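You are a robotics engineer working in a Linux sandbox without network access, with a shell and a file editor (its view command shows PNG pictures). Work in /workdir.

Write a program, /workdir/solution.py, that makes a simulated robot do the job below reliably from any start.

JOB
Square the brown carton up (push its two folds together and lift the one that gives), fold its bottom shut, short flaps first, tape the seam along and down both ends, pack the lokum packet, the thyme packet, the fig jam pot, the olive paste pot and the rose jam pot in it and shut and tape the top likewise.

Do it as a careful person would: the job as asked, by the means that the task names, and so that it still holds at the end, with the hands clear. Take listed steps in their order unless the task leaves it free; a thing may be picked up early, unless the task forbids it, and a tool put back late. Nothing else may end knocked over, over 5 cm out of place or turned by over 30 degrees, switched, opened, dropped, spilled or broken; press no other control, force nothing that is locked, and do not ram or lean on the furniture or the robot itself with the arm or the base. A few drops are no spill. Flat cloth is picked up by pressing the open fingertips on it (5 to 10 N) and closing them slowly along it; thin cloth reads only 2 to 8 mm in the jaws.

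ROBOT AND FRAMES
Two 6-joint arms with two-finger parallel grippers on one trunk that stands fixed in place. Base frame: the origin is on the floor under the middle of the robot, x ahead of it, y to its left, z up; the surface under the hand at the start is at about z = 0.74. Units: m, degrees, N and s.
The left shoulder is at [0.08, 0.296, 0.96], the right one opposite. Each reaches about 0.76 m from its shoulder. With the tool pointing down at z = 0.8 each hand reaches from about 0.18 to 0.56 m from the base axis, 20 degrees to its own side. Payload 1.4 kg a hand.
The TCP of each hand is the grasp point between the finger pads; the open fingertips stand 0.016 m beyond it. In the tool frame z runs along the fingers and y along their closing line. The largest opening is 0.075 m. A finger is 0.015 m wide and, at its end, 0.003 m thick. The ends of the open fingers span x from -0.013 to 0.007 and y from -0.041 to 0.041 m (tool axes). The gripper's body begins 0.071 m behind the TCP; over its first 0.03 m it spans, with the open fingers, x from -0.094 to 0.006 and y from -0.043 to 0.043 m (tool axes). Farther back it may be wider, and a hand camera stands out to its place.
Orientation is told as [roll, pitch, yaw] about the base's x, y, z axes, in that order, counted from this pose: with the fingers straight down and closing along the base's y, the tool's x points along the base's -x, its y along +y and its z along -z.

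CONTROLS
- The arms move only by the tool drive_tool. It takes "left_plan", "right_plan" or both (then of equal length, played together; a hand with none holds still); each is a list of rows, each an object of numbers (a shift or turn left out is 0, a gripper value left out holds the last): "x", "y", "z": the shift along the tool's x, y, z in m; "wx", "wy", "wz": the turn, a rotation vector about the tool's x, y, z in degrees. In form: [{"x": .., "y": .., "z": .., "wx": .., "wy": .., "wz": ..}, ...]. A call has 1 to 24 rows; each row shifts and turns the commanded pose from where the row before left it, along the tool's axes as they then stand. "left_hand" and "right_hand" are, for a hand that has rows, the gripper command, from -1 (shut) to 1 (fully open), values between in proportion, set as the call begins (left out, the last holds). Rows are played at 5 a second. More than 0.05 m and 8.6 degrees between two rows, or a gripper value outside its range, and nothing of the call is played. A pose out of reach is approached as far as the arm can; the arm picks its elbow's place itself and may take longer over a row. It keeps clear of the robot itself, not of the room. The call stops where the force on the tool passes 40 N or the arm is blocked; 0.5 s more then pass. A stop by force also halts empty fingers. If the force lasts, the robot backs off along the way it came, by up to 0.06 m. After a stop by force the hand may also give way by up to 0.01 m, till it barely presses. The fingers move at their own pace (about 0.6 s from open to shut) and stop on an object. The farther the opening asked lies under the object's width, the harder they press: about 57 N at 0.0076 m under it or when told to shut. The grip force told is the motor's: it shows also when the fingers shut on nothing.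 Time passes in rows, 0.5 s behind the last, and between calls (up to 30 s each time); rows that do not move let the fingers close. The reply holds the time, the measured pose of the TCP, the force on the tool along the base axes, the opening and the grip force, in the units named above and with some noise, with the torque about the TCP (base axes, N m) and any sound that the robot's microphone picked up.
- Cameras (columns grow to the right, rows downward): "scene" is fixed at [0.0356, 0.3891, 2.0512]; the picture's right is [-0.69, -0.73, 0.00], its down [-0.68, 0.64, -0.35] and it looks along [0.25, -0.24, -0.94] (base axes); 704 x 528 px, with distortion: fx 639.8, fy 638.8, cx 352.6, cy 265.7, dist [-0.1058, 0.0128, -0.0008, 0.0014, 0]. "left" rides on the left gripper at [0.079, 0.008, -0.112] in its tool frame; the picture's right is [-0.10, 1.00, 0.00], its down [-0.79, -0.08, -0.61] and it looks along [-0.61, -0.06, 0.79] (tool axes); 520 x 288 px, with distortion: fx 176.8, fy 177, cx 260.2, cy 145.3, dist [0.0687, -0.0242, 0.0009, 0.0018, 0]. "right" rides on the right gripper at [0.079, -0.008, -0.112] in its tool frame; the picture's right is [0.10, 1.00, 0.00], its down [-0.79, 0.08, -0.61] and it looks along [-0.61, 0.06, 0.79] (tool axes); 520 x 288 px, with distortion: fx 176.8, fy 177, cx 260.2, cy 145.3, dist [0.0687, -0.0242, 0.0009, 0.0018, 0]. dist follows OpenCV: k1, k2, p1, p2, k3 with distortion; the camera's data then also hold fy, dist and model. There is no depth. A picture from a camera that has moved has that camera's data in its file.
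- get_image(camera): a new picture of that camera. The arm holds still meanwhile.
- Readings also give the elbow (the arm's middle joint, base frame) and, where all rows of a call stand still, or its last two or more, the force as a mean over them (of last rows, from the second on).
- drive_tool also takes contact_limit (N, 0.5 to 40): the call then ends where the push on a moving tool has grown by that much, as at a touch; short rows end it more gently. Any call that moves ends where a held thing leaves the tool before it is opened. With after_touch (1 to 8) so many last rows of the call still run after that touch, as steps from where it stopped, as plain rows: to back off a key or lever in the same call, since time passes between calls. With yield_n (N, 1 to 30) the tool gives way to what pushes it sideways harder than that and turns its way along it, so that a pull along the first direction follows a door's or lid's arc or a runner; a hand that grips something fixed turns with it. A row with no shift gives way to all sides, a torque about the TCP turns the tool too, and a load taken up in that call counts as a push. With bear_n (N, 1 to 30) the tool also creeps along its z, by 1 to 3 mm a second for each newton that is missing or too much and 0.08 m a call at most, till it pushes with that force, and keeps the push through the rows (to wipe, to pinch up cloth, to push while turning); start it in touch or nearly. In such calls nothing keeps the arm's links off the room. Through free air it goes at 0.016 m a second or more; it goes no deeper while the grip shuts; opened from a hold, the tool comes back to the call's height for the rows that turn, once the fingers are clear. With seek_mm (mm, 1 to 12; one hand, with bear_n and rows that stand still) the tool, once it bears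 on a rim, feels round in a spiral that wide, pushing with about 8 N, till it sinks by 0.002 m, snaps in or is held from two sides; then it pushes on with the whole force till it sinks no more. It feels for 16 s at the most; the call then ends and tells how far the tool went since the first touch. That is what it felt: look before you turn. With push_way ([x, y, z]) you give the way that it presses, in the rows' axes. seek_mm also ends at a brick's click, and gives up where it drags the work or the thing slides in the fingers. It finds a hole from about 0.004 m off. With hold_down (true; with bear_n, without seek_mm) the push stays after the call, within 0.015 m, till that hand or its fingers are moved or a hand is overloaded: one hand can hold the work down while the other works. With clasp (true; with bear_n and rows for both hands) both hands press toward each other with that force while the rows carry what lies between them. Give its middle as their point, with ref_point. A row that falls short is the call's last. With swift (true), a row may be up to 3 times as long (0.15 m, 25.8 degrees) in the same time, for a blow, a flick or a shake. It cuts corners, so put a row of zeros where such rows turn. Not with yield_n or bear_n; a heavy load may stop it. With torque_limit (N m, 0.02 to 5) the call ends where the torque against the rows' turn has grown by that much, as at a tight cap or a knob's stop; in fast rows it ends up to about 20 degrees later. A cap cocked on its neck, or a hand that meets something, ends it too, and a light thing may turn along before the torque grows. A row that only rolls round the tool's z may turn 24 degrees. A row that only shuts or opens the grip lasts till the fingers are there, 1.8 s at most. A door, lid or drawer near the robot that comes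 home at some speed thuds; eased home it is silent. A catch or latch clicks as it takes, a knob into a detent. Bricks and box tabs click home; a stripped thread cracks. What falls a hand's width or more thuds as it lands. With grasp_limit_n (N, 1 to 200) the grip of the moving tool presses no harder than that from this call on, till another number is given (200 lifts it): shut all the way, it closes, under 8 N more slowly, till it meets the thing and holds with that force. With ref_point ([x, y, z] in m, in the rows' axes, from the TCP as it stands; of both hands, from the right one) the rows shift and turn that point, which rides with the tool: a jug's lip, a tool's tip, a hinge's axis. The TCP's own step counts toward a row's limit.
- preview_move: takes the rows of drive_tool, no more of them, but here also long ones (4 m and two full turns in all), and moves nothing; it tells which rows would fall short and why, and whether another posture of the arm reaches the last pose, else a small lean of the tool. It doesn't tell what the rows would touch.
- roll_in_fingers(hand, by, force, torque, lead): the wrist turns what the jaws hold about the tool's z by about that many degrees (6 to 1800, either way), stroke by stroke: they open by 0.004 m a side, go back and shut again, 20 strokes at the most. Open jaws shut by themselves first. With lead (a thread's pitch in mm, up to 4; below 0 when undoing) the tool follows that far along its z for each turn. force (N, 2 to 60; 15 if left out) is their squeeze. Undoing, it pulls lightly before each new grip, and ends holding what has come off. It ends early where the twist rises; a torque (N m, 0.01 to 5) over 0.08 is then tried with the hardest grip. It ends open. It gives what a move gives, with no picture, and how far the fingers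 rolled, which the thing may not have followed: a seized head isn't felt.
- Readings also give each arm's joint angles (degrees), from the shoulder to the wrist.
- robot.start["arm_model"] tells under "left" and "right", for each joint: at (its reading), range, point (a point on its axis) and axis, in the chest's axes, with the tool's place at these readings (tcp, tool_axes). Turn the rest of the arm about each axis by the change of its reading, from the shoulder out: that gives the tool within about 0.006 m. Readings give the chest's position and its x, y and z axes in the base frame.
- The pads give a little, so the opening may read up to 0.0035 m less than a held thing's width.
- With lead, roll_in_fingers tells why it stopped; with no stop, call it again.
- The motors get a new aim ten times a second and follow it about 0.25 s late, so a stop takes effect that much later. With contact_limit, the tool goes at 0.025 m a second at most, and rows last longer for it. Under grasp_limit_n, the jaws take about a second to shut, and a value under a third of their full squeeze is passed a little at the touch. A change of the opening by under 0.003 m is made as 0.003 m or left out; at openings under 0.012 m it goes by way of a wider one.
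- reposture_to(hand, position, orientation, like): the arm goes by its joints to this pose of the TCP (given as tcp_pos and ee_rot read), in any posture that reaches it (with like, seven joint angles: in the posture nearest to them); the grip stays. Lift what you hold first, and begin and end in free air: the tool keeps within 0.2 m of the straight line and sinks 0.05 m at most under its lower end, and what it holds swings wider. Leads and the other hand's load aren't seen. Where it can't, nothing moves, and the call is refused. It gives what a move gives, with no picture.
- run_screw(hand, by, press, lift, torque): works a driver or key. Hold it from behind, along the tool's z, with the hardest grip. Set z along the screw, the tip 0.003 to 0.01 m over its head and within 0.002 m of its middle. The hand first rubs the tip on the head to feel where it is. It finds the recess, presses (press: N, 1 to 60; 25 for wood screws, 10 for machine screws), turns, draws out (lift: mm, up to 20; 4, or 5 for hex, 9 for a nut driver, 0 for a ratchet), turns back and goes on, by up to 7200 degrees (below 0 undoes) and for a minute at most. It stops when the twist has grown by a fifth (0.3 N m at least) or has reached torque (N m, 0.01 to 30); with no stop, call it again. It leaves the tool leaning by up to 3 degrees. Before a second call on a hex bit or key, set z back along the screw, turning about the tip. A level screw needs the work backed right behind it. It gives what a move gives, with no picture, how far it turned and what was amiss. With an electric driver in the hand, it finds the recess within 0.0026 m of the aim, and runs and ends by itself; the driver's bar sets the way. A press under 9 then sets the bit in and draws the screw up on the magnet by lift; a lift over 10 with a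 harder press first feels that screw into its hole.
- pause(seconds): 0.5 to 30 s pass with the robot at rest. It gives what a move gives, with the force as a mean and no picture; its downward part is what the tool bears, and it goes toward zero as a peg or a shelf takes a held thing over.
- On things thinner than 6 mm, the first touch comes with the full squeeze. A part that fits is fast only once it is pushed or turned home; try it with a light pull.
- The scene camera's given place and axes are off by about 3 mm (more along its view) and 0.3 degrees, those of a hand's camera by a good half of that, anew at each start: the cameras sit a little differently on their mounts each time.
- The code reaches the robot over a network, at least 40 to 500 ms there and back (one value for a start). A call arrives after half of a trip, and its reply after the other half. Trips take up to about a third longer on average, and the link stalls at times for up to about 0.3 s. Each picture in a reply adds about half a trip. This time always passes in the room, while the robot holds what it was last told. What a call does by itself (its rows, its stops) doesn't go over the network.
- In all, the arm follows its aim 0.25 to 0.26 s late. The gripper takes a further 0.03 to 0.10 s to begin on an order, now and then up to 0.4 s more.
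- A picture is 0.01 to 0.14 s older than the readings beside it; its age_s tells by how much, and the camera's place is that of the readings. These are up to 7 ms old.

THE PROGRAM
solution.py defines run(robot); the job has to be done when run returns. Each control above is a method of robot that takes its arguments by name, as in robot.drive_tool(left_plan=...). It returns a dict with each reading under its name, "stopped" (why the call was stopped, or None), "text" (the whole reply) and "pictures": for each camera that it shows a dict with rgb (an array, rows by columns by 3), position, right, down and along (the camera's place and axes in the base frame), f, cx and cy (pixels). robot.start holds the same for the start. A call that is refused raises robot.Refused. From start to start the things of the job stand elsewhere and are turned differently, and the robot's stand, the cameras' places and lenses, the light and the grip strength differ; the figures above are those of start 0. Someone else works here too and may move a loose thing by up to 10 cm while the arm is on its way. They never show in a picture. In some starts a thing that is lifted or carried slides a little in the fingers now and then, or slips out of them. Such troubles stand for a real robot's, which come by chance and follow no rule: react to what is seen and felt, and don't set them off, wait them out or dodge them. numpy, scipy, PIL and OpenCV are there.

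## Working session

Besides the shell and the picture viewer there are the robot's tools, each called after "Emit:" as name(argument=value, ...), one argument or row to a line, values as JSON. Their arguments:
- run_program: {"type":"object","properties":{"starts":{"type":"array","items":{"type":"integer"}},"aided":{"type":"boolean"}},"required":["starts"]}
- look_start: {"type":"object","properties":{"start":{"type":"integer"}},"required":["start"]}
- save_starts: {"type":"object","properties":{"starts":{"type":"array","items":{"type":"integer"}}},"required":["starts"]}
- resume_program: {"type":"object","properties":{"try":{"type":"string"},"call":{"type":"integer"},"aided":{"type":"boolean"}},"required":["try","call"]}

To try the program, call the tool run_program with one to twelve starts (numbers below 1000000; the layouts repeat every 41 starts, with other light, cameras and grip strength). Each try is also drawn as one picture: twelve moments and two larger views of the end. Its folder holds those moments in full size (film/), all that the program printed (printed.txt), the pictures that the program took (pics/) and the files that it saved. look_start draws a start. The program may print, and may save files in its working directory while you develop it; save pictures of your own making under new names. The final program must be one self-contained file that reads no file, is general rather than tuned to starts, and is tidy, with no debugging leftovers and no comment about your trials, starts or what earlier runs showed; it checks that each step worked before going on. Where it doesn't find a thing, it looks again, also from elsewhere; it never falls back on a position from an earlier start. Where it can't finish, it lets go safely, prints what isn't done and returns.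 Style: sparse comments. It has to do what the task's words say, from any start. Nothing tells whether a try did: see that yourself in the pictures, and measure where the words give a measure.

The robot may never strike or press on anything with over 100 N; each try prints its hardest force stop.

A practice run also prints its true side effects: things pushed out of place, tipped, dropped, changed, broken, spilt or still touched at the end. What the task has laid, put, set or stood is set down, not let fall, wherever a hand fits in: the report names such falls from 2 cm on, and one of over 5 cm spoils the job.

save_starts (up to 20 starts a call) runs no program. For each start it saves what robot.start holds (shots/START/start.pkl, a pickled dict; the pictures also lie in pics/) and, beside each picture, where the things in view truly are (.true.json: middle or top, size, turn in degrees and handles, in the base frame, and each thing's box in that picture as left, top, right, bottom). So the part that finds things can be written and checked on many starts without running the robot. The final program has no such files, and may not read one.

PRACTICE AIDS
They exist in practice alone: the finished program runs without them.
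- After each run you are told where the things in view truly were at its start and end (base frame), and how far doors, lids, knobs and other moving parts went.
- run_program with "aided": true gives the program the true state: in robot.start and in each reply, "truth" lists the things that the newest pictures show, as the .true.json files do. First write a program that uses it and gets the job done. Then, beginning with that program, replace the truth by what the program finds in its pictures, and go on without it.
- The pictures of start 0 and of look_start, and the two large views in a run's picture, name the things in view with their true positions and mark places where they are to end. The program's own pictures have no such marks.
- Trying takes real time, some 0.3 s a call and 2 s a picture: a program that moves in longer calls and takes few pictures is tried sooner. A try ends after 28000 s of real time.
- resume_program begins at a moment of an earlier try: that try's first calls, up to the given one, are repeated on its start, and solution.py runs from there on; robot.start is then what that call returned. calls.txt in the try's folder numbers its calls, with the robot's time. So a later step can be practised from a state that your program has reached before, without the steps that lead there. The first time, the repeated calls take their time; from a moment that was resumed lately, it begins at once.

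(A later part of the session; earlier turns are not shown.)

```bash
cd /workdir && sed -n 400,760p steps.py
```

```text
        self.note('gun end')
        level = roller()[2]
        for y in np.arange(0.086, 0.14, 0.008):
            self.follow(drag=1.5, right=[roll(y, level, 65, 0, 4.8)])
            if roller()[2] < level - 0.012:
                break
        y, tilt = wall + 0.232, np.interp(frame.p[0], (0.39, 0.42), (7, 4))
        for depth in np.arange(0.024, 0.06, 0.006):
            self.follow(drag=2.5, right=[roll(y + 0.005, level - depth, 66, tilt=tilt)])
            if roller()[2] < level - 0.025:
                break
        self.follow(drag=1.5, right=[roll(y, level - 0.03, 66, -2.5, tilt=tilt), roll(y, level - 0.032, 66, -5.5, tilt=tilt)])
        y = roller()[1]
        if y < wall + 0.205 or roller()[2] > level - 0.012:
            raise Trouble('the roller does not find the near wall')
        self.follow(drag=2.5, right=[roll(y, level - depth, 71 - 180 * depth, -6, tilt=tilt + 60 * depth) for depth in (0.042, 0.054, 0.066)])
        self.note('gun down')
        self.follow(right=[roll(roller()[1], level - 0.066, lean, -4, tilt=tilt + 4) for lean in (48, 33)])
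        y = roller()[1]
        self.move('left', hold(9))
        self.move('right', roll(y, level - 0.06, 50, -2, tilt=tilt + 1), roll(y + 0.006, level - 0.055, 55, tilt=tilt), speed=0.05)
        self.move('left', hold(0), hold(0, 0.025, 0.015), hold(0, 0.04, 0.05))
        self.park('left')
        self.move('right', roll(y + 0.02, level - 0.04, 47, tilt=tilt), roll(y + 0.028, level + 0.02, 42), speed=0.08)

    def check_tape(self):
        """Whether the tape lies along the seam and down both ends. It shows badly in glare, so there are several looks."""
        for part, hand in (('top', 'left'), ('near', 'left'), ('far', 'right')):
            patches = tape_patches(self.carton, part)
            points = np.vstack([patch @ (0.035 * CORNERS * V(1, 0.4, 0)) for patch in patches])
            seen, before = [[tape_contrast(view, patch) for patch in patches] for view in self.views('scene')], []
            while np.max(seen, 0).min() < 0.08 and len(before) < 3:
                self.watch(hand, points, 0.26, before, patches[0].R[:, 2])
                seen += [[tape_contrast(view, patch) for patch in patches] for view in self.views(hand)]
                before.append(self.camera_place(hand))
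            self.note('tape', part, np.round(seen, 2).tolist())
            if ((np.max(seen, 0) < 0.08) & ((np.array(seen) >= 0).sum(0) > 1)).any():
                return False
        return True

    def tape(self):
        if self.carton.flaps['front'] > 75 and self.check_tape():
            return
        spot = self.tape_spots[self.carton.stance]
        if self.carton.flaps['front'] < 75:
            self.shift(spot, 2.3)
        elif not self.is_at(spot, 2.3):
            self.nudge(spot)
        self.take_gun()
        self.hold_flaps()
        if not self.is_at(spot, 4):
            raise Trouble('the carton is not in its place for taping')
        self.run_tape()
        self.put_down('right')
        self.park('right')
        self.look_over()
        if self.carton.flaps['front'] < 75 or not self.check_tape():
            raise Trouble('the tape does not lie right')

    def drag_shut(self, goal):
        self.park('left')
        behind = self.carton.frame.R.T @ unit((self.carton.place - goal) * V(1, 1, 0))
        self.drag(goal, self.carton.rim + CARD, [0.025 * behind[:2]], (WIDE / 2, LONG / 2))

    def nudge(self, goal):
        """Brings the shut carton to a place by pushes on its walls, off their middle to turn it."""
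        def contact(wall, offset):
            return rz(wall) @ V(-CARD, 0, 0) + rz(wall) @ V(-1, offset, 0) * V(WIDE, LONG, 0) / 2

        def change(wall, offset, length):
            lever = np.cross(Z, contact(wall, offset)) / 0.085
            slide = length * np.linalg.solve(np.eye(3) + np.outer(lever, lever), rz(wall)[:, 0])
            return self.carton.frame.R @ slide + np.degrees(lever @ slide / 0.085) * Z

        def aims(wall, offset, length, option):
            spot = self.carton.frame @ Pose(contact(wall, offset) + (self.carton.rim - 0.018) * Z, rz(wall))
            return [spot @ tip_at(V(x, 0, z), tool(*option)) for x, z in ((-0.022, 0.045), (-0.022, 0), (length - 0.005, 0))]

        def tool(azimuth, lean, roll):
            return leaning(azimuth, lean) @ rz(roll)

        def hands(wall, offset, length):
            return [hand for hand in SIDE if self.choose(hand, options, partial(aims, wall, offset, length), 0, space, ample=1)]

        edge, space = Space([(Pose((0.1, 0, -0.08)), V(0.1, 0.2, 0.1))]), self.space(skip=['carton'])
        options = [option for option in product((0, -40, 40, -75, 75), (10, 25, 40), range(0, 360, 45))
                   if edge.clearance(placed(tip_at(-0.005 * X, tool(*option)), hand_balls(0))).min() > -0.008]
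        pushes = list(product(range(0, 360, 90), (0, -0.4, 0.4, -0.8, 0.8), (0.008, 0.016, 0.028, 0.045)))
        if np.hypot(*(goal - self.carton.place)[:2]) > 0.05:
            self.drag_shut(goal)
        for attempt in range(12):
            if self.is_at(goal, 1.1 + 0.1 * attempt):
                return
            changes = np.array([change(*push) for push in pushes])
            left = (goal - self.carton.place - changes) / V(0.01, 0.01, 2.5)
            then = np.linalg.norm(left[:, None] - changes / V(0.01, 0.01, 2.5), axis=2).min(1)
            ranked = [pushes[k] for k in np.argsort(np.minimum(np.linalg.norm(left, axis=1), then + 0.6) + 0.2 * np.linalg.norm(left, axis=1))]
            push, hand = next(((push, hand) for push in ranked[:30] for hand in hands(*push)), (None, None))
            if push is None:
                break
            self.park(OTHER[hand])
            way = aims(*push, self.approach(hand, options, partial(aims, *push), 0, lambda: self.see('scene', hand), cost=lambda option: 0.1 * abs(option[0])))
            self.reach(hand, way[1])
            self.move(hand, Aim(way[2], 0.6 * unit(way[2].p - way[1].p)), speed=0.04, wait=1)
            self.move(hand, *[pose + way[2].p - way[1].p - 0.02 * unit(way[2].p - way[1].p) for pose in way[1::-1]], speed=0.08)
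            self.carton = self.carton.but(self.carton.place + change(*push))
            self.note('nudge', hand, push, self.carton.place.round(3))
            self.see('scene', hand)
        raise Trouble('the carton does not get to its place')

    def tip_over(self, force, askew):
        """Lifts the carton between two fingertips beside its centre of weight, so that it swings a quarter turn. They grip only when nearly level."""
        def pivot(hand, option, y, z, gap=0, force=0):
            side, point = SIDE[hand], V(0, 0, 0.016)
            pose = tip_at(V(side * (WIDE / 2 + CARD + gap), y, z), leaning(90 + 90 * side + option[0], 78) @ rz(option[1]), point)
            return Aim(self.carton.frame @ pose, -side * force * self.carton.frame.R[:, 0], point)

        def aims(hand, option, stages=1):
            return [pivot(hand, option, *at) for y, z, top in grips[:stages] for at in ((y, z, 0.025), (y, z), (y - 0.02, top), (y - 0.02, 0.103, 0.025))]

        def both(*way, **options):
            self.rig.move(**{hand: [pivot(hand, chosen[hand], *at) for at in way] for hand in SIDE}, **options)
            self.note('tips', way[-1])

        def space():
            return self.space(skip=['carton'], more=[(self.carton.frame @ Pose((0, 0, 0.15)), V(WIDE / 2 - 0.002, LONG / 2 + 0.05, 0.16))])

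        first = self.carton.stance == 'open'
        grips = [(0.04, 0.115, 0.2), (0.07, 0.1035, 0.172)] if first else [(0.057, 0.1035, 0.172)]
        (y, z, top), chosen, options = grips[0], {}, list(product((0, 5, 10, 15, 20), (0, -15, 15)))
        square = [option for option in options if option[0] <= askew]
        if first and not all(self.choose(hand, square, partial(aims, hand, stages=2), 0, space()) for hand in SIDE):
            self.nudge(self.turn_spot)
            self.park('left')
            self.park('right')
        for hand in SIDE:
            chosen[hand] = self.approach(hand, options, partial(aims, hand), 0, lambda: self.see('scene', hand), space=space(),
                                         cost=lambda option: 0.25 * abs(option[0] - 5) + 0.1 * abs(option[1]), ample=10)
        self.note('chosen', chosen)
        for hand in SIDE:
            self.reach(hand, pivot(hand, chosen[hand], y, z, 0.012).pose)
        both((y, z, 0.002), (y, z, 0, force), speed=0.04, wait=1)
        both((y - 0.01, z + 0.04, 0, force), (y - 0.02, top, 0, force), speed=0.06, wait=10)
        both((y - 0.02, top - 0.05, 0, force), (y - 0.02, 0.103, 0, force), speed=0.05)
        both((y - 0.02, 0.103), (y - 0.02, 0.106, 0.025), speed=0.05)
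        ends = (('tipped', 0.013), ('open', -0.02), ('sealed', 0.06)) if first else (('sealed', 0.037), ('tipped', -0.02))
        self.carton, *self.or_else = [Carton(stance, [*place_of(self.carton.frame @ Pose(along * Y))[:2], self.carton.place[2],
                                                      *((93, 0, 0, 0, 0) if stance == 'sealed' else (87, 90, 90, 90, 90))]) for stance, along in ends]
        self.see()

    def turn_over(self):
        for attempt, force in enumerate((5, 5, 4, 6, 3.5, 5)):
            if self.carton.stance != 'sealed':
                self.tip_over(force, 5 if attempt else 15)
        if self.carton.stance != 'sealed':
            raise Trouble('the carton does not turn over')

    def splay(self):
        """Bends the short flaps outward, to make room for the hand."""
        def push(hand, angle, force=0, gap=0):
            azimuth, leans = ((-90, (17, 3)), (-30, (np.interp(self.pack_spot[0], (0.37, 0.395), (12, 18)), 25)))[hand == 'right']
            tool = self.carton.frame.R @ leaning(azimuth, np.interp(-angle, (0, 70), leans))
            return flap_push(self.carton.hinge(SHORT[hand]), tool, angle, force, gap, np.interp(-angle, (0, 40), (0.054, 0.048)), way=-1)

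        for hand in SIDE:
            self.approach(hand, [0], lambda _: [push(hand, 0, 0, 0.012).pose + 0.04 * Z], 0, lambda: self.see('scene', hand))
        self.rig.move(**{hand: [push(hand, 0, 0, 0.012).pose + 0.04 * Z, push(hand, 0, 0, 0.012), push(hand, 0)] for hand in SIDE}, speed=0.07)
        self.sweep({hand: partial(push, hand) for hand in SIDE}, range(-10, -71, -15), lambda angle: np.interp(-angle, (0, 20, 70), (0, 3, 4.5)), 7)
        self.robot.pause(seconds=6)
        self.rig.move(**{hand: [push(hand, -55), push(hand, -25), push(hand, -25).pose + 0.05 * Z] for hand in SIDE}, speed=0.1)
        self.carton = self.carton.but(near=-39, far=-39)
        self.see(loose=['near', 'far'])

    def make_ready(self):
        """Has the carton stand wide open where the left hand reaches into it."""
        for _ in range(4):
            wide = max(self.carton.flaps['near'], self.carton.flaps['far']) < -22
            self.shift(self.pack_spot, 1 + 0.8 * wide)
            if wide:
                return self.park('right')
            self.splay()
        raise Trouble('the short flaps do not stay out of the way')

    def picks(self, name, skip):
        """The ways to pick a good for packing, as `choose` takes them."""
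        def aims(option):
            pose = good_grip(name, self.places[name], *option)
            return [back(pose, 0.06), pose, pose + 0.06 * Z]

        return dict(hand='left', options=good_grips(name, self.places[name]), aims=aims, width=2 * GOODS[name][1][1] + 0.024,
                    space=self.space('left', (*skip, 'tray')), cost=lambda option: 0.3 * abs(option[1] - SLOTS[name][2]))

    def retrieve(self, name):
        """Stands a fallen good upright where it can be picked; the carton is moved aside for that. One that is stuck in the carton stays there."""
        def footprint(place):
            return box_balls(on_table(*place) + 0.01 * Z, V(0.035, 0.035, 0.001), 0.012)

        def tipping_places(tip):
            places = [V(*self.pack_spot[:2], 0) + shift for shift in product((0, 0.04, -0.03), (0.08, 0.04, 0.12, 0), range(0, 360, 30))]
            clear = self.space(skip=('table', name))
            return [place for place in places if clear.clearance(footprint(place)).min() > 0 and self.choose(**self.regrip(name, [place], tip, place))][:16]

        for _ in range(7):
            self.look_for(name)
            lie, self.lost[name] = self.lies[name], 0.12
            in_the_way = Space(self.carton.but(self.pack_spot).plates()).clearance(footprint(self.places[name])).min() < 0.01
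            if lie == UPRIGHT and not in_the_way and self.choose(**self.picks(name, [name])):
                return
            if (abs(self.carton.frame.inv() @ V(*self.places[name][:2], TABLE)) < (WIDE / 2, LONG / 2, 1)).all():
                if not self.carry(name, [self.homes[name]]):
                    del self.places[name]
                    return
            elif not self.is_at(aside := self.pack_spot - 0.16 * Y, 3):
                self.shift(aside, 2.5)
                self.park('right')
            elif lie == UPRIGHT:
                if not self.carry(name, [self.homes[name]]):
                    return
            else:
                tip = 55 if lie[1] else 84
                goals = tipping_places(tip)
                if not (self.carry(name, goals, tip) or self.carry(name, goals)):
                    break
        raise Trouble(f'the fallen {name} is not to be set upright')

    def pack_good(self, name):
        def put(x, y, z, lean):
            return self.carton.frame @ tip_at(V(x, y, z + 2 * half[2] - 0.011), ry(-400 * x) @ leaning(-90, lean), HOLD)

        _, half, is_round = GOODS[name]
        across, along, lean = SLOTS[name]
        along -= 0.018 * (not is_round)
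        if name in self.lost and name in self.places:
            self.retrieve(name)
        if name not in self.places:
            return
        self.make_ready()
        self.lost[name] = 0.12
        if self.choose(**self.picks(name, GOODS)) is None and name in self.on_tray():
            self.find_goods(self.places['tray'], self.on_tray())
            self.clear_tray()
        how = self.picks(name, [name] if self.choose(**self.picks(name, [name])) else GOODS)
        self.take_good(name, *how['aims'](self.approach(look=lambda: self.locate(name, 'left'), **how))[:2])
        self.travel('left', put(0, -0.03, 0.195, 25))
        self.see('scene', 'left')
        if not self.is_at(self.pack_spot, 3.5):
            raise Trouble('the carton is not in its place for packing')
        way = [put(0, -0.03, 0.195, 25), put(0, np.clip(along, -0.04, 0), 0.12, max(lean, 15)), put(0.8 * across, along, 0.062, lean)]
        self.move('left', *way, speed=0.08)
        self.reach('left', way[-1], 0.003)
        self.move('left', put(across, along, 0.02, lean), Aim(put(across, along, 0.013, lean), -Z), speed=0.05, wait=1)
        self.note('put', name)
        if (self.left.tip - self.left.aim.pose @ TIP)[2] > 0.016:
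            raise Trouble(f'the {name} does not get to the floor of the carton')
        self.unload('left')
        self.rig.jaws('left', self.left.width + 0.012)
        self.move('left', *way[::-1], speed=0.12)
        self.note('left', name)

    def fold_top_shorts(self):
        def push(hand, angle, force=0, gap=0):
            lean = np.interp(angle, (-20, 40, 100, 145), (0, 38, 38, 30))
            tool = leaning(-90, lean) if hand == 'left' else ry(-np.interp(self.pack_spot[0], (0.37, 0.395), (12, 23))) @ rx(lean) @ leaning(55, 0)
            return flap_push(self.carton.hinge(SHORT[hand]), self.carton.frame.R @ tool, angle if hand == 'left' else min(angle, 122), force, gap, 0.053)

        start = min(self.carton.flaps['near'], self.carton.flaps['far'])
        for hand in SIDE:
            self.approach(hand, [0], lambda _: [push(hand, start, 0, 0.018)], 0, lambda: self.see('scene', hand))
        self.rig.move(**{hand: [push(hand, start, 0, 0.018), push(hand, start)] for hand in SIDE}, speed=0.06)
        self.sweep({hand: partial(push, hand) for hand in SIDE}, [*np.arange(start + 12, 135, 18), 142, 150],
                   lambda angle: np.interp(angle - start, (0, 20, 130), (0, 3, 4.5)), 7)
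        self.robot.pause(seconds=12)
        self.rig.move(**{hand: [*(push(hand, angle) for angle in (130, 110, 90)), push(hand, 60, 0, 0.01),
                                push(hand, 60, 0, 0.01).pose + 0.04 * Z + 0.02 * SIDE[hand] * self.carton.frame.R[:, 1]] for hand in SIDE}, speed=0.1)
        self.carton = self.carton.but(near=90, far=72)
        self.see(loose=['near', 'far'])
        if min(self.carton.flaps['near'], self.carton.flaps['far']) < 55:
            raise Trouble('the short flaps do not stay folded')

    def put_back(self):
        self.slide_gun(self.homes['tape gun'])
        if 'tray' in self.homes:
            home = Space([(on_table(*self.homes['tray']), BULK['tray'])])
            for shift in np.arange(0, 0.3, 0.02):
                goal = self.carton.place - shift * Y
                if home.clearance(box_balls(on_table(*goal), V(WIDE / 2, LONG / 2, 0.001), 0.012)).min() > 0.015:
                    break
            if shift:
                self.drag_shut(goal)
            self.park('right')
            self.slide_tray(self.homes['tray'])
        for hand in SIDE:
            self.park(hand)

    def let_go(self):
        """Eases off, puts down what the hands carry and takes them clear."""
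        for hand, arm in self.arms.items():
            if hand in self.taken and not (arm.grips and arm.width > 0.5 * arm.carries):
                name, place, _ = self.taken[hand]
                self.places[name] = V(*(place + arm.tip)[:2] / 2, place[2])
                self.lost[self.unload(hand)] = 0.15 + np.hypot(*(place - arm.tip)[:2]) / 2
            arm.rebase()
            self.move(hand, arm.aim.pose, wait=1)
            if hand in self.taken:
                continue
            if arm.grips:
                self.rig.jaws(hand, arm.width + 0.022)
            self.move(hand, back(arm.aim.pose, 0.04) + 0.04 * Z, speed=0.08)
        for hand in sorted(SIDE, key=self.taken.__contains__):
            if hand in self.taken:
                self.put_down(hand)
            self.park(hand)

    def recover(self):
        self.let_go()
        if 'unknown' not in self.things:
            self.look_over(() if min(self.carton.flaps.values()) > 85 else ('angle', *WALLS))
            if 'tape gun' in self.lost:
                self.watch('right', ring(V(*self.places['tape gun'][:2], TABLE), 0.7 * self.lost['tape gun'], 0.03), 0.35)
                self.locate('tape gun', 'right', radius=self.lost['tape gun'])
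                del self.lost['tape gun']
            self.park('left')

    def do(self, step):
        """Does a step; after a mishap it lets go, looks at how things stand and goes on from there."""
        mishaps = 0
        while True:
            try:
                if mishaps:
                    self.recover()
                return step()
            except MISHAPS + (self.robot.Refused,) as trouble:
                self.note('trouble', trouble)
                mishaps += 0.4 if isinstance(trouble, Slipped) else 1
                if mishaps >= 4:
                    raise Trouble(trouble) from trouble

    def note(self, *words):
        pass


def run(robot):
    job = Job(robot)
    steps = [(job.look_round, 'finding the things'), (job.clear_tray, 'making room'), (job.square_up, 'squaring the carton up'),
             (job.fold_bottom_shorts, 'the short bottom flaps'), (job.fold_longs, 'the long bottom flaps'), (job.tape, 'taping the bottom'),
             (job.turn_over, 'turning the carton over'), *((partial(job.pack_good, name), f'packing the {name}') for name in SLOTS),
             (job.fold_top_shorts, 'the short top flaps'), (job.fold_longs, 'the long top flaps'), (job.tape, 'taping the top'),
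             (job.put_back, 'putting the tape gun and the tray back')]
    for done, (step, _) in enumerate(steps):
        try:
            job.do(step)
        except Trouble as trouble:
            with suppress(*MISHAPS, robot.Refused):
                job.let_go()
            print(f'Stopped: {trouble}. Not done: ' + ', '.join(what for _, what in steps[done:]) + '.')
            return
    print('The carton is packed and taped.')
```

```bash
cd /workdir && cat table.py
```

```text
from work import *

# ---------------------------------------------------------------- setting the table in order

ROLLER = V(0.142, -0.057, 0)
GUN_BALLS = np.array([[x, -0.023, 0, 0.019] for x in np.linspace(-0.14, -0.02, 6)]
                     + [[0.037 + 0.03 * cosd(a), 0.003 + 0.03 * sind(a), 0, 0.034] for a in range(0, 360, 60)]
                     + [[0.13, -0.047, -0.012, 0.022], [0.13, -0.047, 0.012, 0.022], [0.1, -0.04, 0, 0.03]])
HOLD = V(-0.003, 0, 0.006)
FLAT, FLAT_SPOTS = (0.122, 0.172), list(product((0, -0.04, 0.04), (0, -0.05, 0.05)))


def gun_grip(along, lean, flip):
    """The tool in the gun's axes; with a flip of 1 its camera faces the roller."""
    return tip_at(V(along, -0.023, -0.018), axes(V(sind(lean), 0, -cosd(lean)), x=flip * X))


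TAPING_GRIP = gun_grip(-0.045, 15, 1)


def back(pose, by):
    return pose @ Pose((0, 0, -by))


def carried(place, start, goal):
    """Where a place gets to on a thing that goes from start to goal."""
    return place_of(on_table(*goal) @ on_table(*start).inv() @ on_table(*place))


def good_grips(name, place):
    """The ways to take a good, as azimuth and lean; a packet's azimuth counts from its length."""
    radial = heading(place[:2] - V(0.06, 0.3))
    return list(product(radial + np.arange(-105, 106, 15) if GOODS[name][2] else (0, 180), range(0, 36, 5)))


def good_grip(name, place, azimuth, lean):
    """Packets are taken beyond their middle, so that the hand stays clear of the carton's near wall."""
    _, half, is_round = GOODS[name]
    azimuth += place[2] * (not is_round)
    point = good_pose(name, place).p + (half[2] - 0.011) * Z + 0.018 * (not is_round) * rz(azimuth)[:, 0]
    return tip_at(point, leaning(azimuth, lean), HOLD)


class Tidier(Worker):
    def look_round(self):
        views = self.survey()
        self.front = find_front(views)
        leaflet = self.seek('leaflet', 'right', lambda views: find_leaflet(views, self.front), V(self.front + 0.42, -0.15), views)
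        self.things['unknown'][1:], self.things['leaflet'] = [], leaflet_boxes(leaflet)
        self.rear = leaflet[0] + (leaflet[1] + 0.08) * np.tan(np.radians(leaflet[2]))
        self.carton = flat_carton(self.seek('carton', 'right', find_flat, V(self.front + 0.2, -0.2), views))
        self.locate('tape gun', 'right', views, V(self.front + 0.25, -0.55), 0.27)
        self.locate('lokum packet', 'left', views, V(self.front + 0.28, 0.2), 0.36)
        self.ground = chart(views + self.find_goods(self.places['lokum packet'], GOODS, views), 'wood', 0)
        for place, half in [(self.carton.place, V(0.12, 0.17)), *((place, BULK[name]) for name, place in self.places.items())]:
            self.ground[(abs(on_table(*place).inv() @ GRID)[..., :2] < half[:2] + 0.012).all(-1)] = 1
        del self.things['unknown']
        self.plan_spots()

    def find_goods(self, middle, names, views=()):
        """Finds the tray and these goods on it. Gives the new views that this took."""
        self.watch('left', ring(V(*middle[:2], TABLE), 0.15, 0.03), 0.36)
        close = self.views('scene', 'left')
        self.locate('tray', 'left', [*views, *close], middle, 0.12)
        for name in names:
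            self.locate(name, 'left', close, self.places['tray'], 0.13)
        return close

    def on_tray(self):
        frame = on_table(*self.places['tray']).inv()
        return [name for name in GOODS if name in self.places and (abs(frame @ V(*self.places[name][:2], TABLE)) < TRAY).all()]

    def plan_spots(self):
        self.flat_spot = V(min(self.rear - 0.125, max(0.44, self.front + 0.155)), -0.09, 0)
        self.fold_spot = V(max(self.front + 0.09, 0.41), -0.12, 0)
        x, y, *turns = (np.interp(self.rear, (0.51, 0.55, 0.6), values) for values in (
            (0.38, 0.418, 0.422), (-0.065, -0.08, -0.08), (45, 55, 56), (39, 45, 46), (63, 58, 58)))
        self.tape_spots = {'open': V(x, y, turns[0]), 'sealed': V(x, y, turns[1])}
        self.turn_spot = V(x + 0.003, -0.11, turns[2])
        x = max(self.front + 0.075, 0.37)
        y = 0.3 - np.sqrt(0.467 ** 2 - (x - 0.06) ** 2)
        self.pack_spot = V(x, y, heading(V(x - 0.06, y - 0.3)) + 90)

    def spots(self, name, turns, skip=(), more=()):
        """Places for a thing on the bare table, clear of the others and of the work on the carton; the nearest first."""
        here, half = self.places[name], BULK[name]
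        work = [(on_table(*self.flat_spot), V(0.135, 0.19, 0.1)), (on_table(*self.tape_spots['sealed']), V(0.09, 0.16, 0.1)),
                (on_table(*self.pack_spot), V(0.085, 0.115, 0.1))]
        others, work = self.space(skip=('table', name, *skip)), Space([*work, *more])
        footprint = box_balls(Pose((0, 0, 0.01)), V(*half[:2], 0.001), 0.012)
        shifts = np.arange(-0.3, 0.31, 0.02)
        for shift in sorted(product(shifts, shifts, turns), key=lambda d: np.hypot(d[0], d[1]) + 0.0006 * abs(d[2])):
            balls = placed(on_table(*here + shift), footprint)
            if lookup(self.ground, (balls[None, :, 1::-1] - GRID[0, 0, 1::-1]) / CELL).clip(-0.5, 0.5).mean() > 0.36:
                if work.clearance(balls).min() > -0.004 and others.clearance(balls).min() > 0.002:
                    yield here + shift

    def lift(self, hand, name, balls, height):
        arm = self.arms[hand]
        self.homes.setdefault(name, self.places[name])
        self.taken[hand], self.held[hand], arm.carries = (name, self.places.pop(name), arm.aim.pose), balls, arm.width
        self.move(hand, arm.aim.pose + height * Z, speed=0.08)

    def put_down(self, hand):
        """Puts what the hand carries back where it took it."""
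        arm, (name, place, pose) = self.arms[hand], self.taken[hand]
        self.travel(hand, pose + 0.08 * Z, skip=['tray'])
        self.move(hand, pose + 0.012 * Z, speed=0.1)
        self.move(hand, pose, speed=0.03)
        self.unload(hand)
        self.places[name] = place
        self.move(hand, pose - 0.002 * Z, speed=0.03)
        self.rig.jaws(hand, max(0.06, arm.width + 0.016))
        self.move(hand, back(pose, 0.06) + 0.012 * Z, speed=0.1)

    def unload(self, hand):
        self.arms[hand].load, self.arms[hand].carries, self.held[hand] = None, 0, NOTHING
        return self.taken.pop(hand)[0]

    def regrip(self, name, goals, tip=0, place=None):
        """The ways to carry a good to one of the goals and to tip it back by an angle meanwhile, as `choose` takes them."""
        def aims(option):
            goal, spin, flip, lean, tilt = option
            at = (self.places[name] if place is None else place) + spin * Z
            start = good_pose(name, at, lie)
            take = tip_at(V(*start.p[:2], max(start.p[2], 2 * start.p[2] - TABLE - 0.026)), rz(at[2]) @ ry(lean) @ leaning(lie[1] + flip, 0) @ rx(tilt), HOLD)
            leave = good_pose(name, goals[goal], (lie[0] - tip, lie[1])) @ start.inv() @ take
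            return [back(take, 0.06), take, take + 0.06 * Z, leave + 0.08 * Z, leave, back(leave, 0.06) + 0.012 * Z]

        lie = self.lies[name]
        spins = range(0, 360, 20) if GOODS[name][2] and lie[0] != 90 and place is None else [0]
        leans = (range(-30, 31, 15) if not tip else (10, 25) if lie[1] else (33, 39, 45, 51))
        options = list(product(range(len(goals)), spins, (0, 180), leans, (0,) if tip else (0, -15, 15)))
        return dict(hand='left', options=options, aims=aims, width=0.07, space=self.space('left', (name, 'tray')), ample=10,
                    cost=lambda option: 0.2 * option[0] + 0.05 * abs(option[3]) + 0.3 * abs(option[4]))

    def carry(self, name, goals, tip=0):
        """False if the hand has no way to."""
        def look():
            self.places[name] = fit_fallen(self.views('left'), name, self.lies[name], self.places[name])[0]
            self.note('refit', name)

        how = self.regrip(name, goals, tip)
        if self.choose(**how) is None:
            return False
        option = self.approach(look=look, **how)
        way = how['aims'](option)
        self.note('carry', name, option, goals[option[0]], tip)
        self.take_good(name, *way[:2])
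        self.taken['left'] = name, goals[option[0]], way[4]
        self.put_down('left')
        return True

    def take_good(self, name, before, pose):
        self.reach('left', before)
        self.reach('left', pose, 0.003)
        if not 0.024 < self.rig.jaws('left', 0, 12) < 0.052:
            raise Trouble(f'the {name} is not to be taken')
        self.lift('left', name, np.array([[*HOLD + 0.012 * Z, 0.035]]), 0.06)

    def slide(self, hand, name, goal, grips, grip, width, least, along=()):
        """Pinches a loose thing and slides it to a place, with the things along that stand on it."""
        def aims(option):
            way = self.slide_way(tuple(self.places[name]), tuple(goal), tuple(BULK[name]), (name, *along))
            poses = [on_table(*place) @ grip(*option) for place in way]
            return [poses[0] + 0.06 * Z, *poses, poses[-1] + 0.06 * Z]

        def look():
            before = self.places[name]
            self.locate(name, hand)
            for other in along:
                self.places[other] = carried(self.places[other], before, self.places[name])

        for attempt in range(5):
            miss = self.places[name] - goal
            if np.hypot(*miss[:2]) < 0.018 and abs(wrap(miss[2])) < 7:
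                return
            if attempt == 4:
                raise Trouble(f'the {name} does not get to its place')
            way = aims(self.approach(hand, grips(), aims, width, look, space=self.space(hand, (name, *along)), cost=lambda option: 0.1 * abs(option[1])))
            self.reach(hand, way[1] + 0.02 * Z)
            self.reach(hand, way[1], speed=0.04)
            start = self.places[name]
            self.homes.setdefault(name, start)
            if self.rig.jaws(hand, 0, 40) > least:
                hold = self.arms[hand].pose
                with suppress(Slipped):
                    self.follow(0.08, **{hand: [Aim(pose, 0.5 * Z) for pose in way[2:-1] + way[-2:-1]]})
                    self.move(hand, way[-2] + self.bias[hand] / 2)
                end = place_of(self.arms[hand].pose @ hold.inv() @ on_table(*start))
                for other in (name, *along):
                    self.places[other] = carried(self.places[other], start, end)
            self.rig.jaws(hand, width)
            self.move(hand, self.arms[hand].aim.pose + 0.06 * Z, speed=0.1)
            look()

    def slide_gun(self, goal):
        grips = list(product((-0.05, -0.08, -0.11), (10, 25, 35, 45), (-1, 1)))
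        self.slide('right', 'tape gun', goal, lambda: grips, lambda *way: Pose(0.029 * Z) @ gun_grip(*way), 0.06, 0.015)

    def slide_tray(self, goal):
        def grip(wall, lean, along, flip):
            return Pose(R=rz(wall)) @ tip_at(V(TRAY[wall % 180 // 90] - 0.002, along, 0.006), rx(lean) @ rz(90 * flip) @ DOWN)

        def grips():
            frame, goods = on_table(*self.places['tray']), Space([TOP] + [(on_table(*self.places[name]), BULK[name]) for name in inside])
            ways = [(wall, lean, along * (TRAY[1 - wall % 180 // 90] - 0.025), flip) for wall in range(0, 360, 90)
                    for lean in range(-45, 46, 15) for along in (0, -0.5, 0.5, -1, 1) for flip in (1, -1)]
            return [way for way in ways if np.delete(goods.clearance(placed(frame @ grip(*way), hand_balls(0.024))), FINGERTIPS).min() > -0.003
                    and all(np.linalg.norm((frame @ grip(*way)).p[:2] - self.places[name][:2]) > 0.045 for name in inside)]

        inside = self.on_tray()
        self.slide('left', 'tray', goal, grips, grip, 0.024, 0.0008, inside)

    def clear_tray(self):
        """Brings the goods within reach and the tray out of the way, also of the left camera when the carton is turned over."""
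        def in_reach(place, most):
            goods = {name: carried(self.places[name], self.places['tray'], place) for name in self.on_tray()}
            return all(any(self.left.room(good_grip(name, at, *way)) > 8 for way in good_grips(name, at) if way[1] == most - 10 * (not GOODS[name][2]))
                       for name, at in goods.items())

        camera = [(on_table(*spot) @ Pose((0.2, 0.085, 0)), V(0.035, 0.045, 0.1)) for spot in (self.turn_spot, self.tape_spots['open'])]
        for count in (2, 1, 0):
            for place in self.spots('tray', range(-90, 91, 15), self.on_tray(), camera[:count]):
                if in_reach(place, 30):
                    return self.slide_tray(place)
        raise Trouble('there is no room for the tray')

    def drag(self, goal, height, spots, half):
        """Drags the carton along, without turning it, with the open fingertips pressed on it."""
        def aims(option):
            x, y, roll, lean = option
            way = self.slide_way(tuple(self.carton.place), (*goal[:2], self.carton.place[2]), half, ())
            poses = [on_table(*place) @ tip_at(V(x, y, height), leaning(roll, lean)) for place in way]
            return [poses[0] + 0.07 * Z, *poses, poses[-1] + 0.05 * Z]

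        options = [(*spot, roll, lean) for spot in spots for roll in range(0, 360, 30) for lean in (0, 15, 30)]
        for attempt in range(6):
            if np.hypot(*(self.carton.place - goal)[:2]) < 0.012 + 0.003 * attempt:
                return
            way = aims(self.approach('right', options, aims, 0.075, lambda: self.see('scene', 'right'),
                                     cost=lambda option: 100 * np.hypot(*option[:2]) + 0.15 * option[3]))
            self.move('right', way[1] + 0.012 * Z, speed=0.1)
            self.move('right', way[1], Aim(way[1], -8 * Z), speed=0.04, wait=1)
            touch = self.right.tip
            self.follow(0.07, 2.5, right=[Aim(pose, -8 * Z) for pose in way[2:-1] + way[-2:-1]])
            self.carton = self.carton.but(self.carton.place + (self.right.tip - touch) * V(1, 1, 0))
            self.move('right', Aim(self.right.pose, -4 * Z), self.right.pose + 0.07 * Z, speed=0.1)
            self.see('scene', 'right')
        raise Trouble('the carton does not get to its place')

    def spin_flat(self, goal):
        """Slides and turns the flat carton under the fingertips of both hands."""
        def aims(hand, option):
            way = self.slide_way(tuple(self.carton.place), tuple(goal), FLAT, ())
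            point = rz(-way[:, 2].mean()) @ V(0, 0.095 * SIDE[hand], 0.009)
            poses = [tip_at(on_table(*place) @ point, leaning(*option)) for place in way]
            return [poses[0] + 0.06 * Z, *poses, poses[-1] + 0.05 * Z]

        chosen = {}
        self.park('right')
        for hand in SIDE:
            options = list(product(-SIDE[hand] * np.arange(10, 91, 20), (10, 20, 30, 40)))
            space = self.space(hand, ['carton'], passing=aims('left', chosen['left']) if chosen else ())
            chosen[hand] = self.approach(hand, options, partial(aims, hand), 0, lambda: self.see('scene', hand), space=space,
                                         cost=lambda option: 0.2 * option[1] - 0.03 * abs(option[0]) + 3)
        ways = {hand: aims(hand, option) for hand, option in chosen.items()}
        self.rig.move(**{hand: way[1] + 0.012 * Z for hand, way in ways.items()}, speed=0.1)
        self.rig.move(**{hand: [way[1], Aim(way[1], -6 * Z)] for hand, way in ways.items()}, speed=0.04, wait=1)
        self.follow(0.07, 2.5, **{hand: [Aim(pose, -6 * Z) for pose in way[2:-1] + way[-2:-1]] for hand, way in ways.items()})
        self.rig.move(**{hand: [Aim(arm.pose, -3 * Z), arm.pose + 0.06 * Z] for hand, arm in self.arms.items()}, speed=0.1)
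        self.carton = self.carton.but(goal)
        self.see()

    def place_flat(self):
        """Brings the flat carton to its spot; one that lies askew is turned where there is room for that."""
        def worth(shift):
            gaps = [space.clearance(placed(on_table(*(self.flat_spot + shift)[:2], yaw), outline)).min() for yaw in np.linspace(yaws, 0, 7)]
            return min(*gaps, 0.008) - 0.1 * np.linalg.norm(shift)

        space, outline = self.space(skip=('table', 'carton')), box_balls(Pose((0, 0, 0.01)), V(*FLAT, 0.001), 0.012)
        for _ in range(8):
            yaws = wrap(self.carton.place[2])
            spot = self.flat_spot + max((V(x, y, 0) for x in np.arange(0, -0.11, -0.02) for y in (0, -0.02, -0.04)), key=worth)
            if abs(yaws) < 7:
                self.park('left')
                return self.drag(self.flat_spot, 0.008, FLAT_SPOTS, FLAT)
            if np.hypot(*(self.carton.place - spot)[:2]) > 0.04:
                self.park('left')
                self.drag(spot, 0.008, FLAT_SPOTS, FLAT)
            self.spin_flat(V(*spot[:2], self.carton.place[2] - 50 * np.sign(yaws)) if abs(yaws) > 60 else self.flat_spot + V(0, 0, self.carton.place[2] - yaws))
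        raise Trouble('the flat carton does not turn')
```

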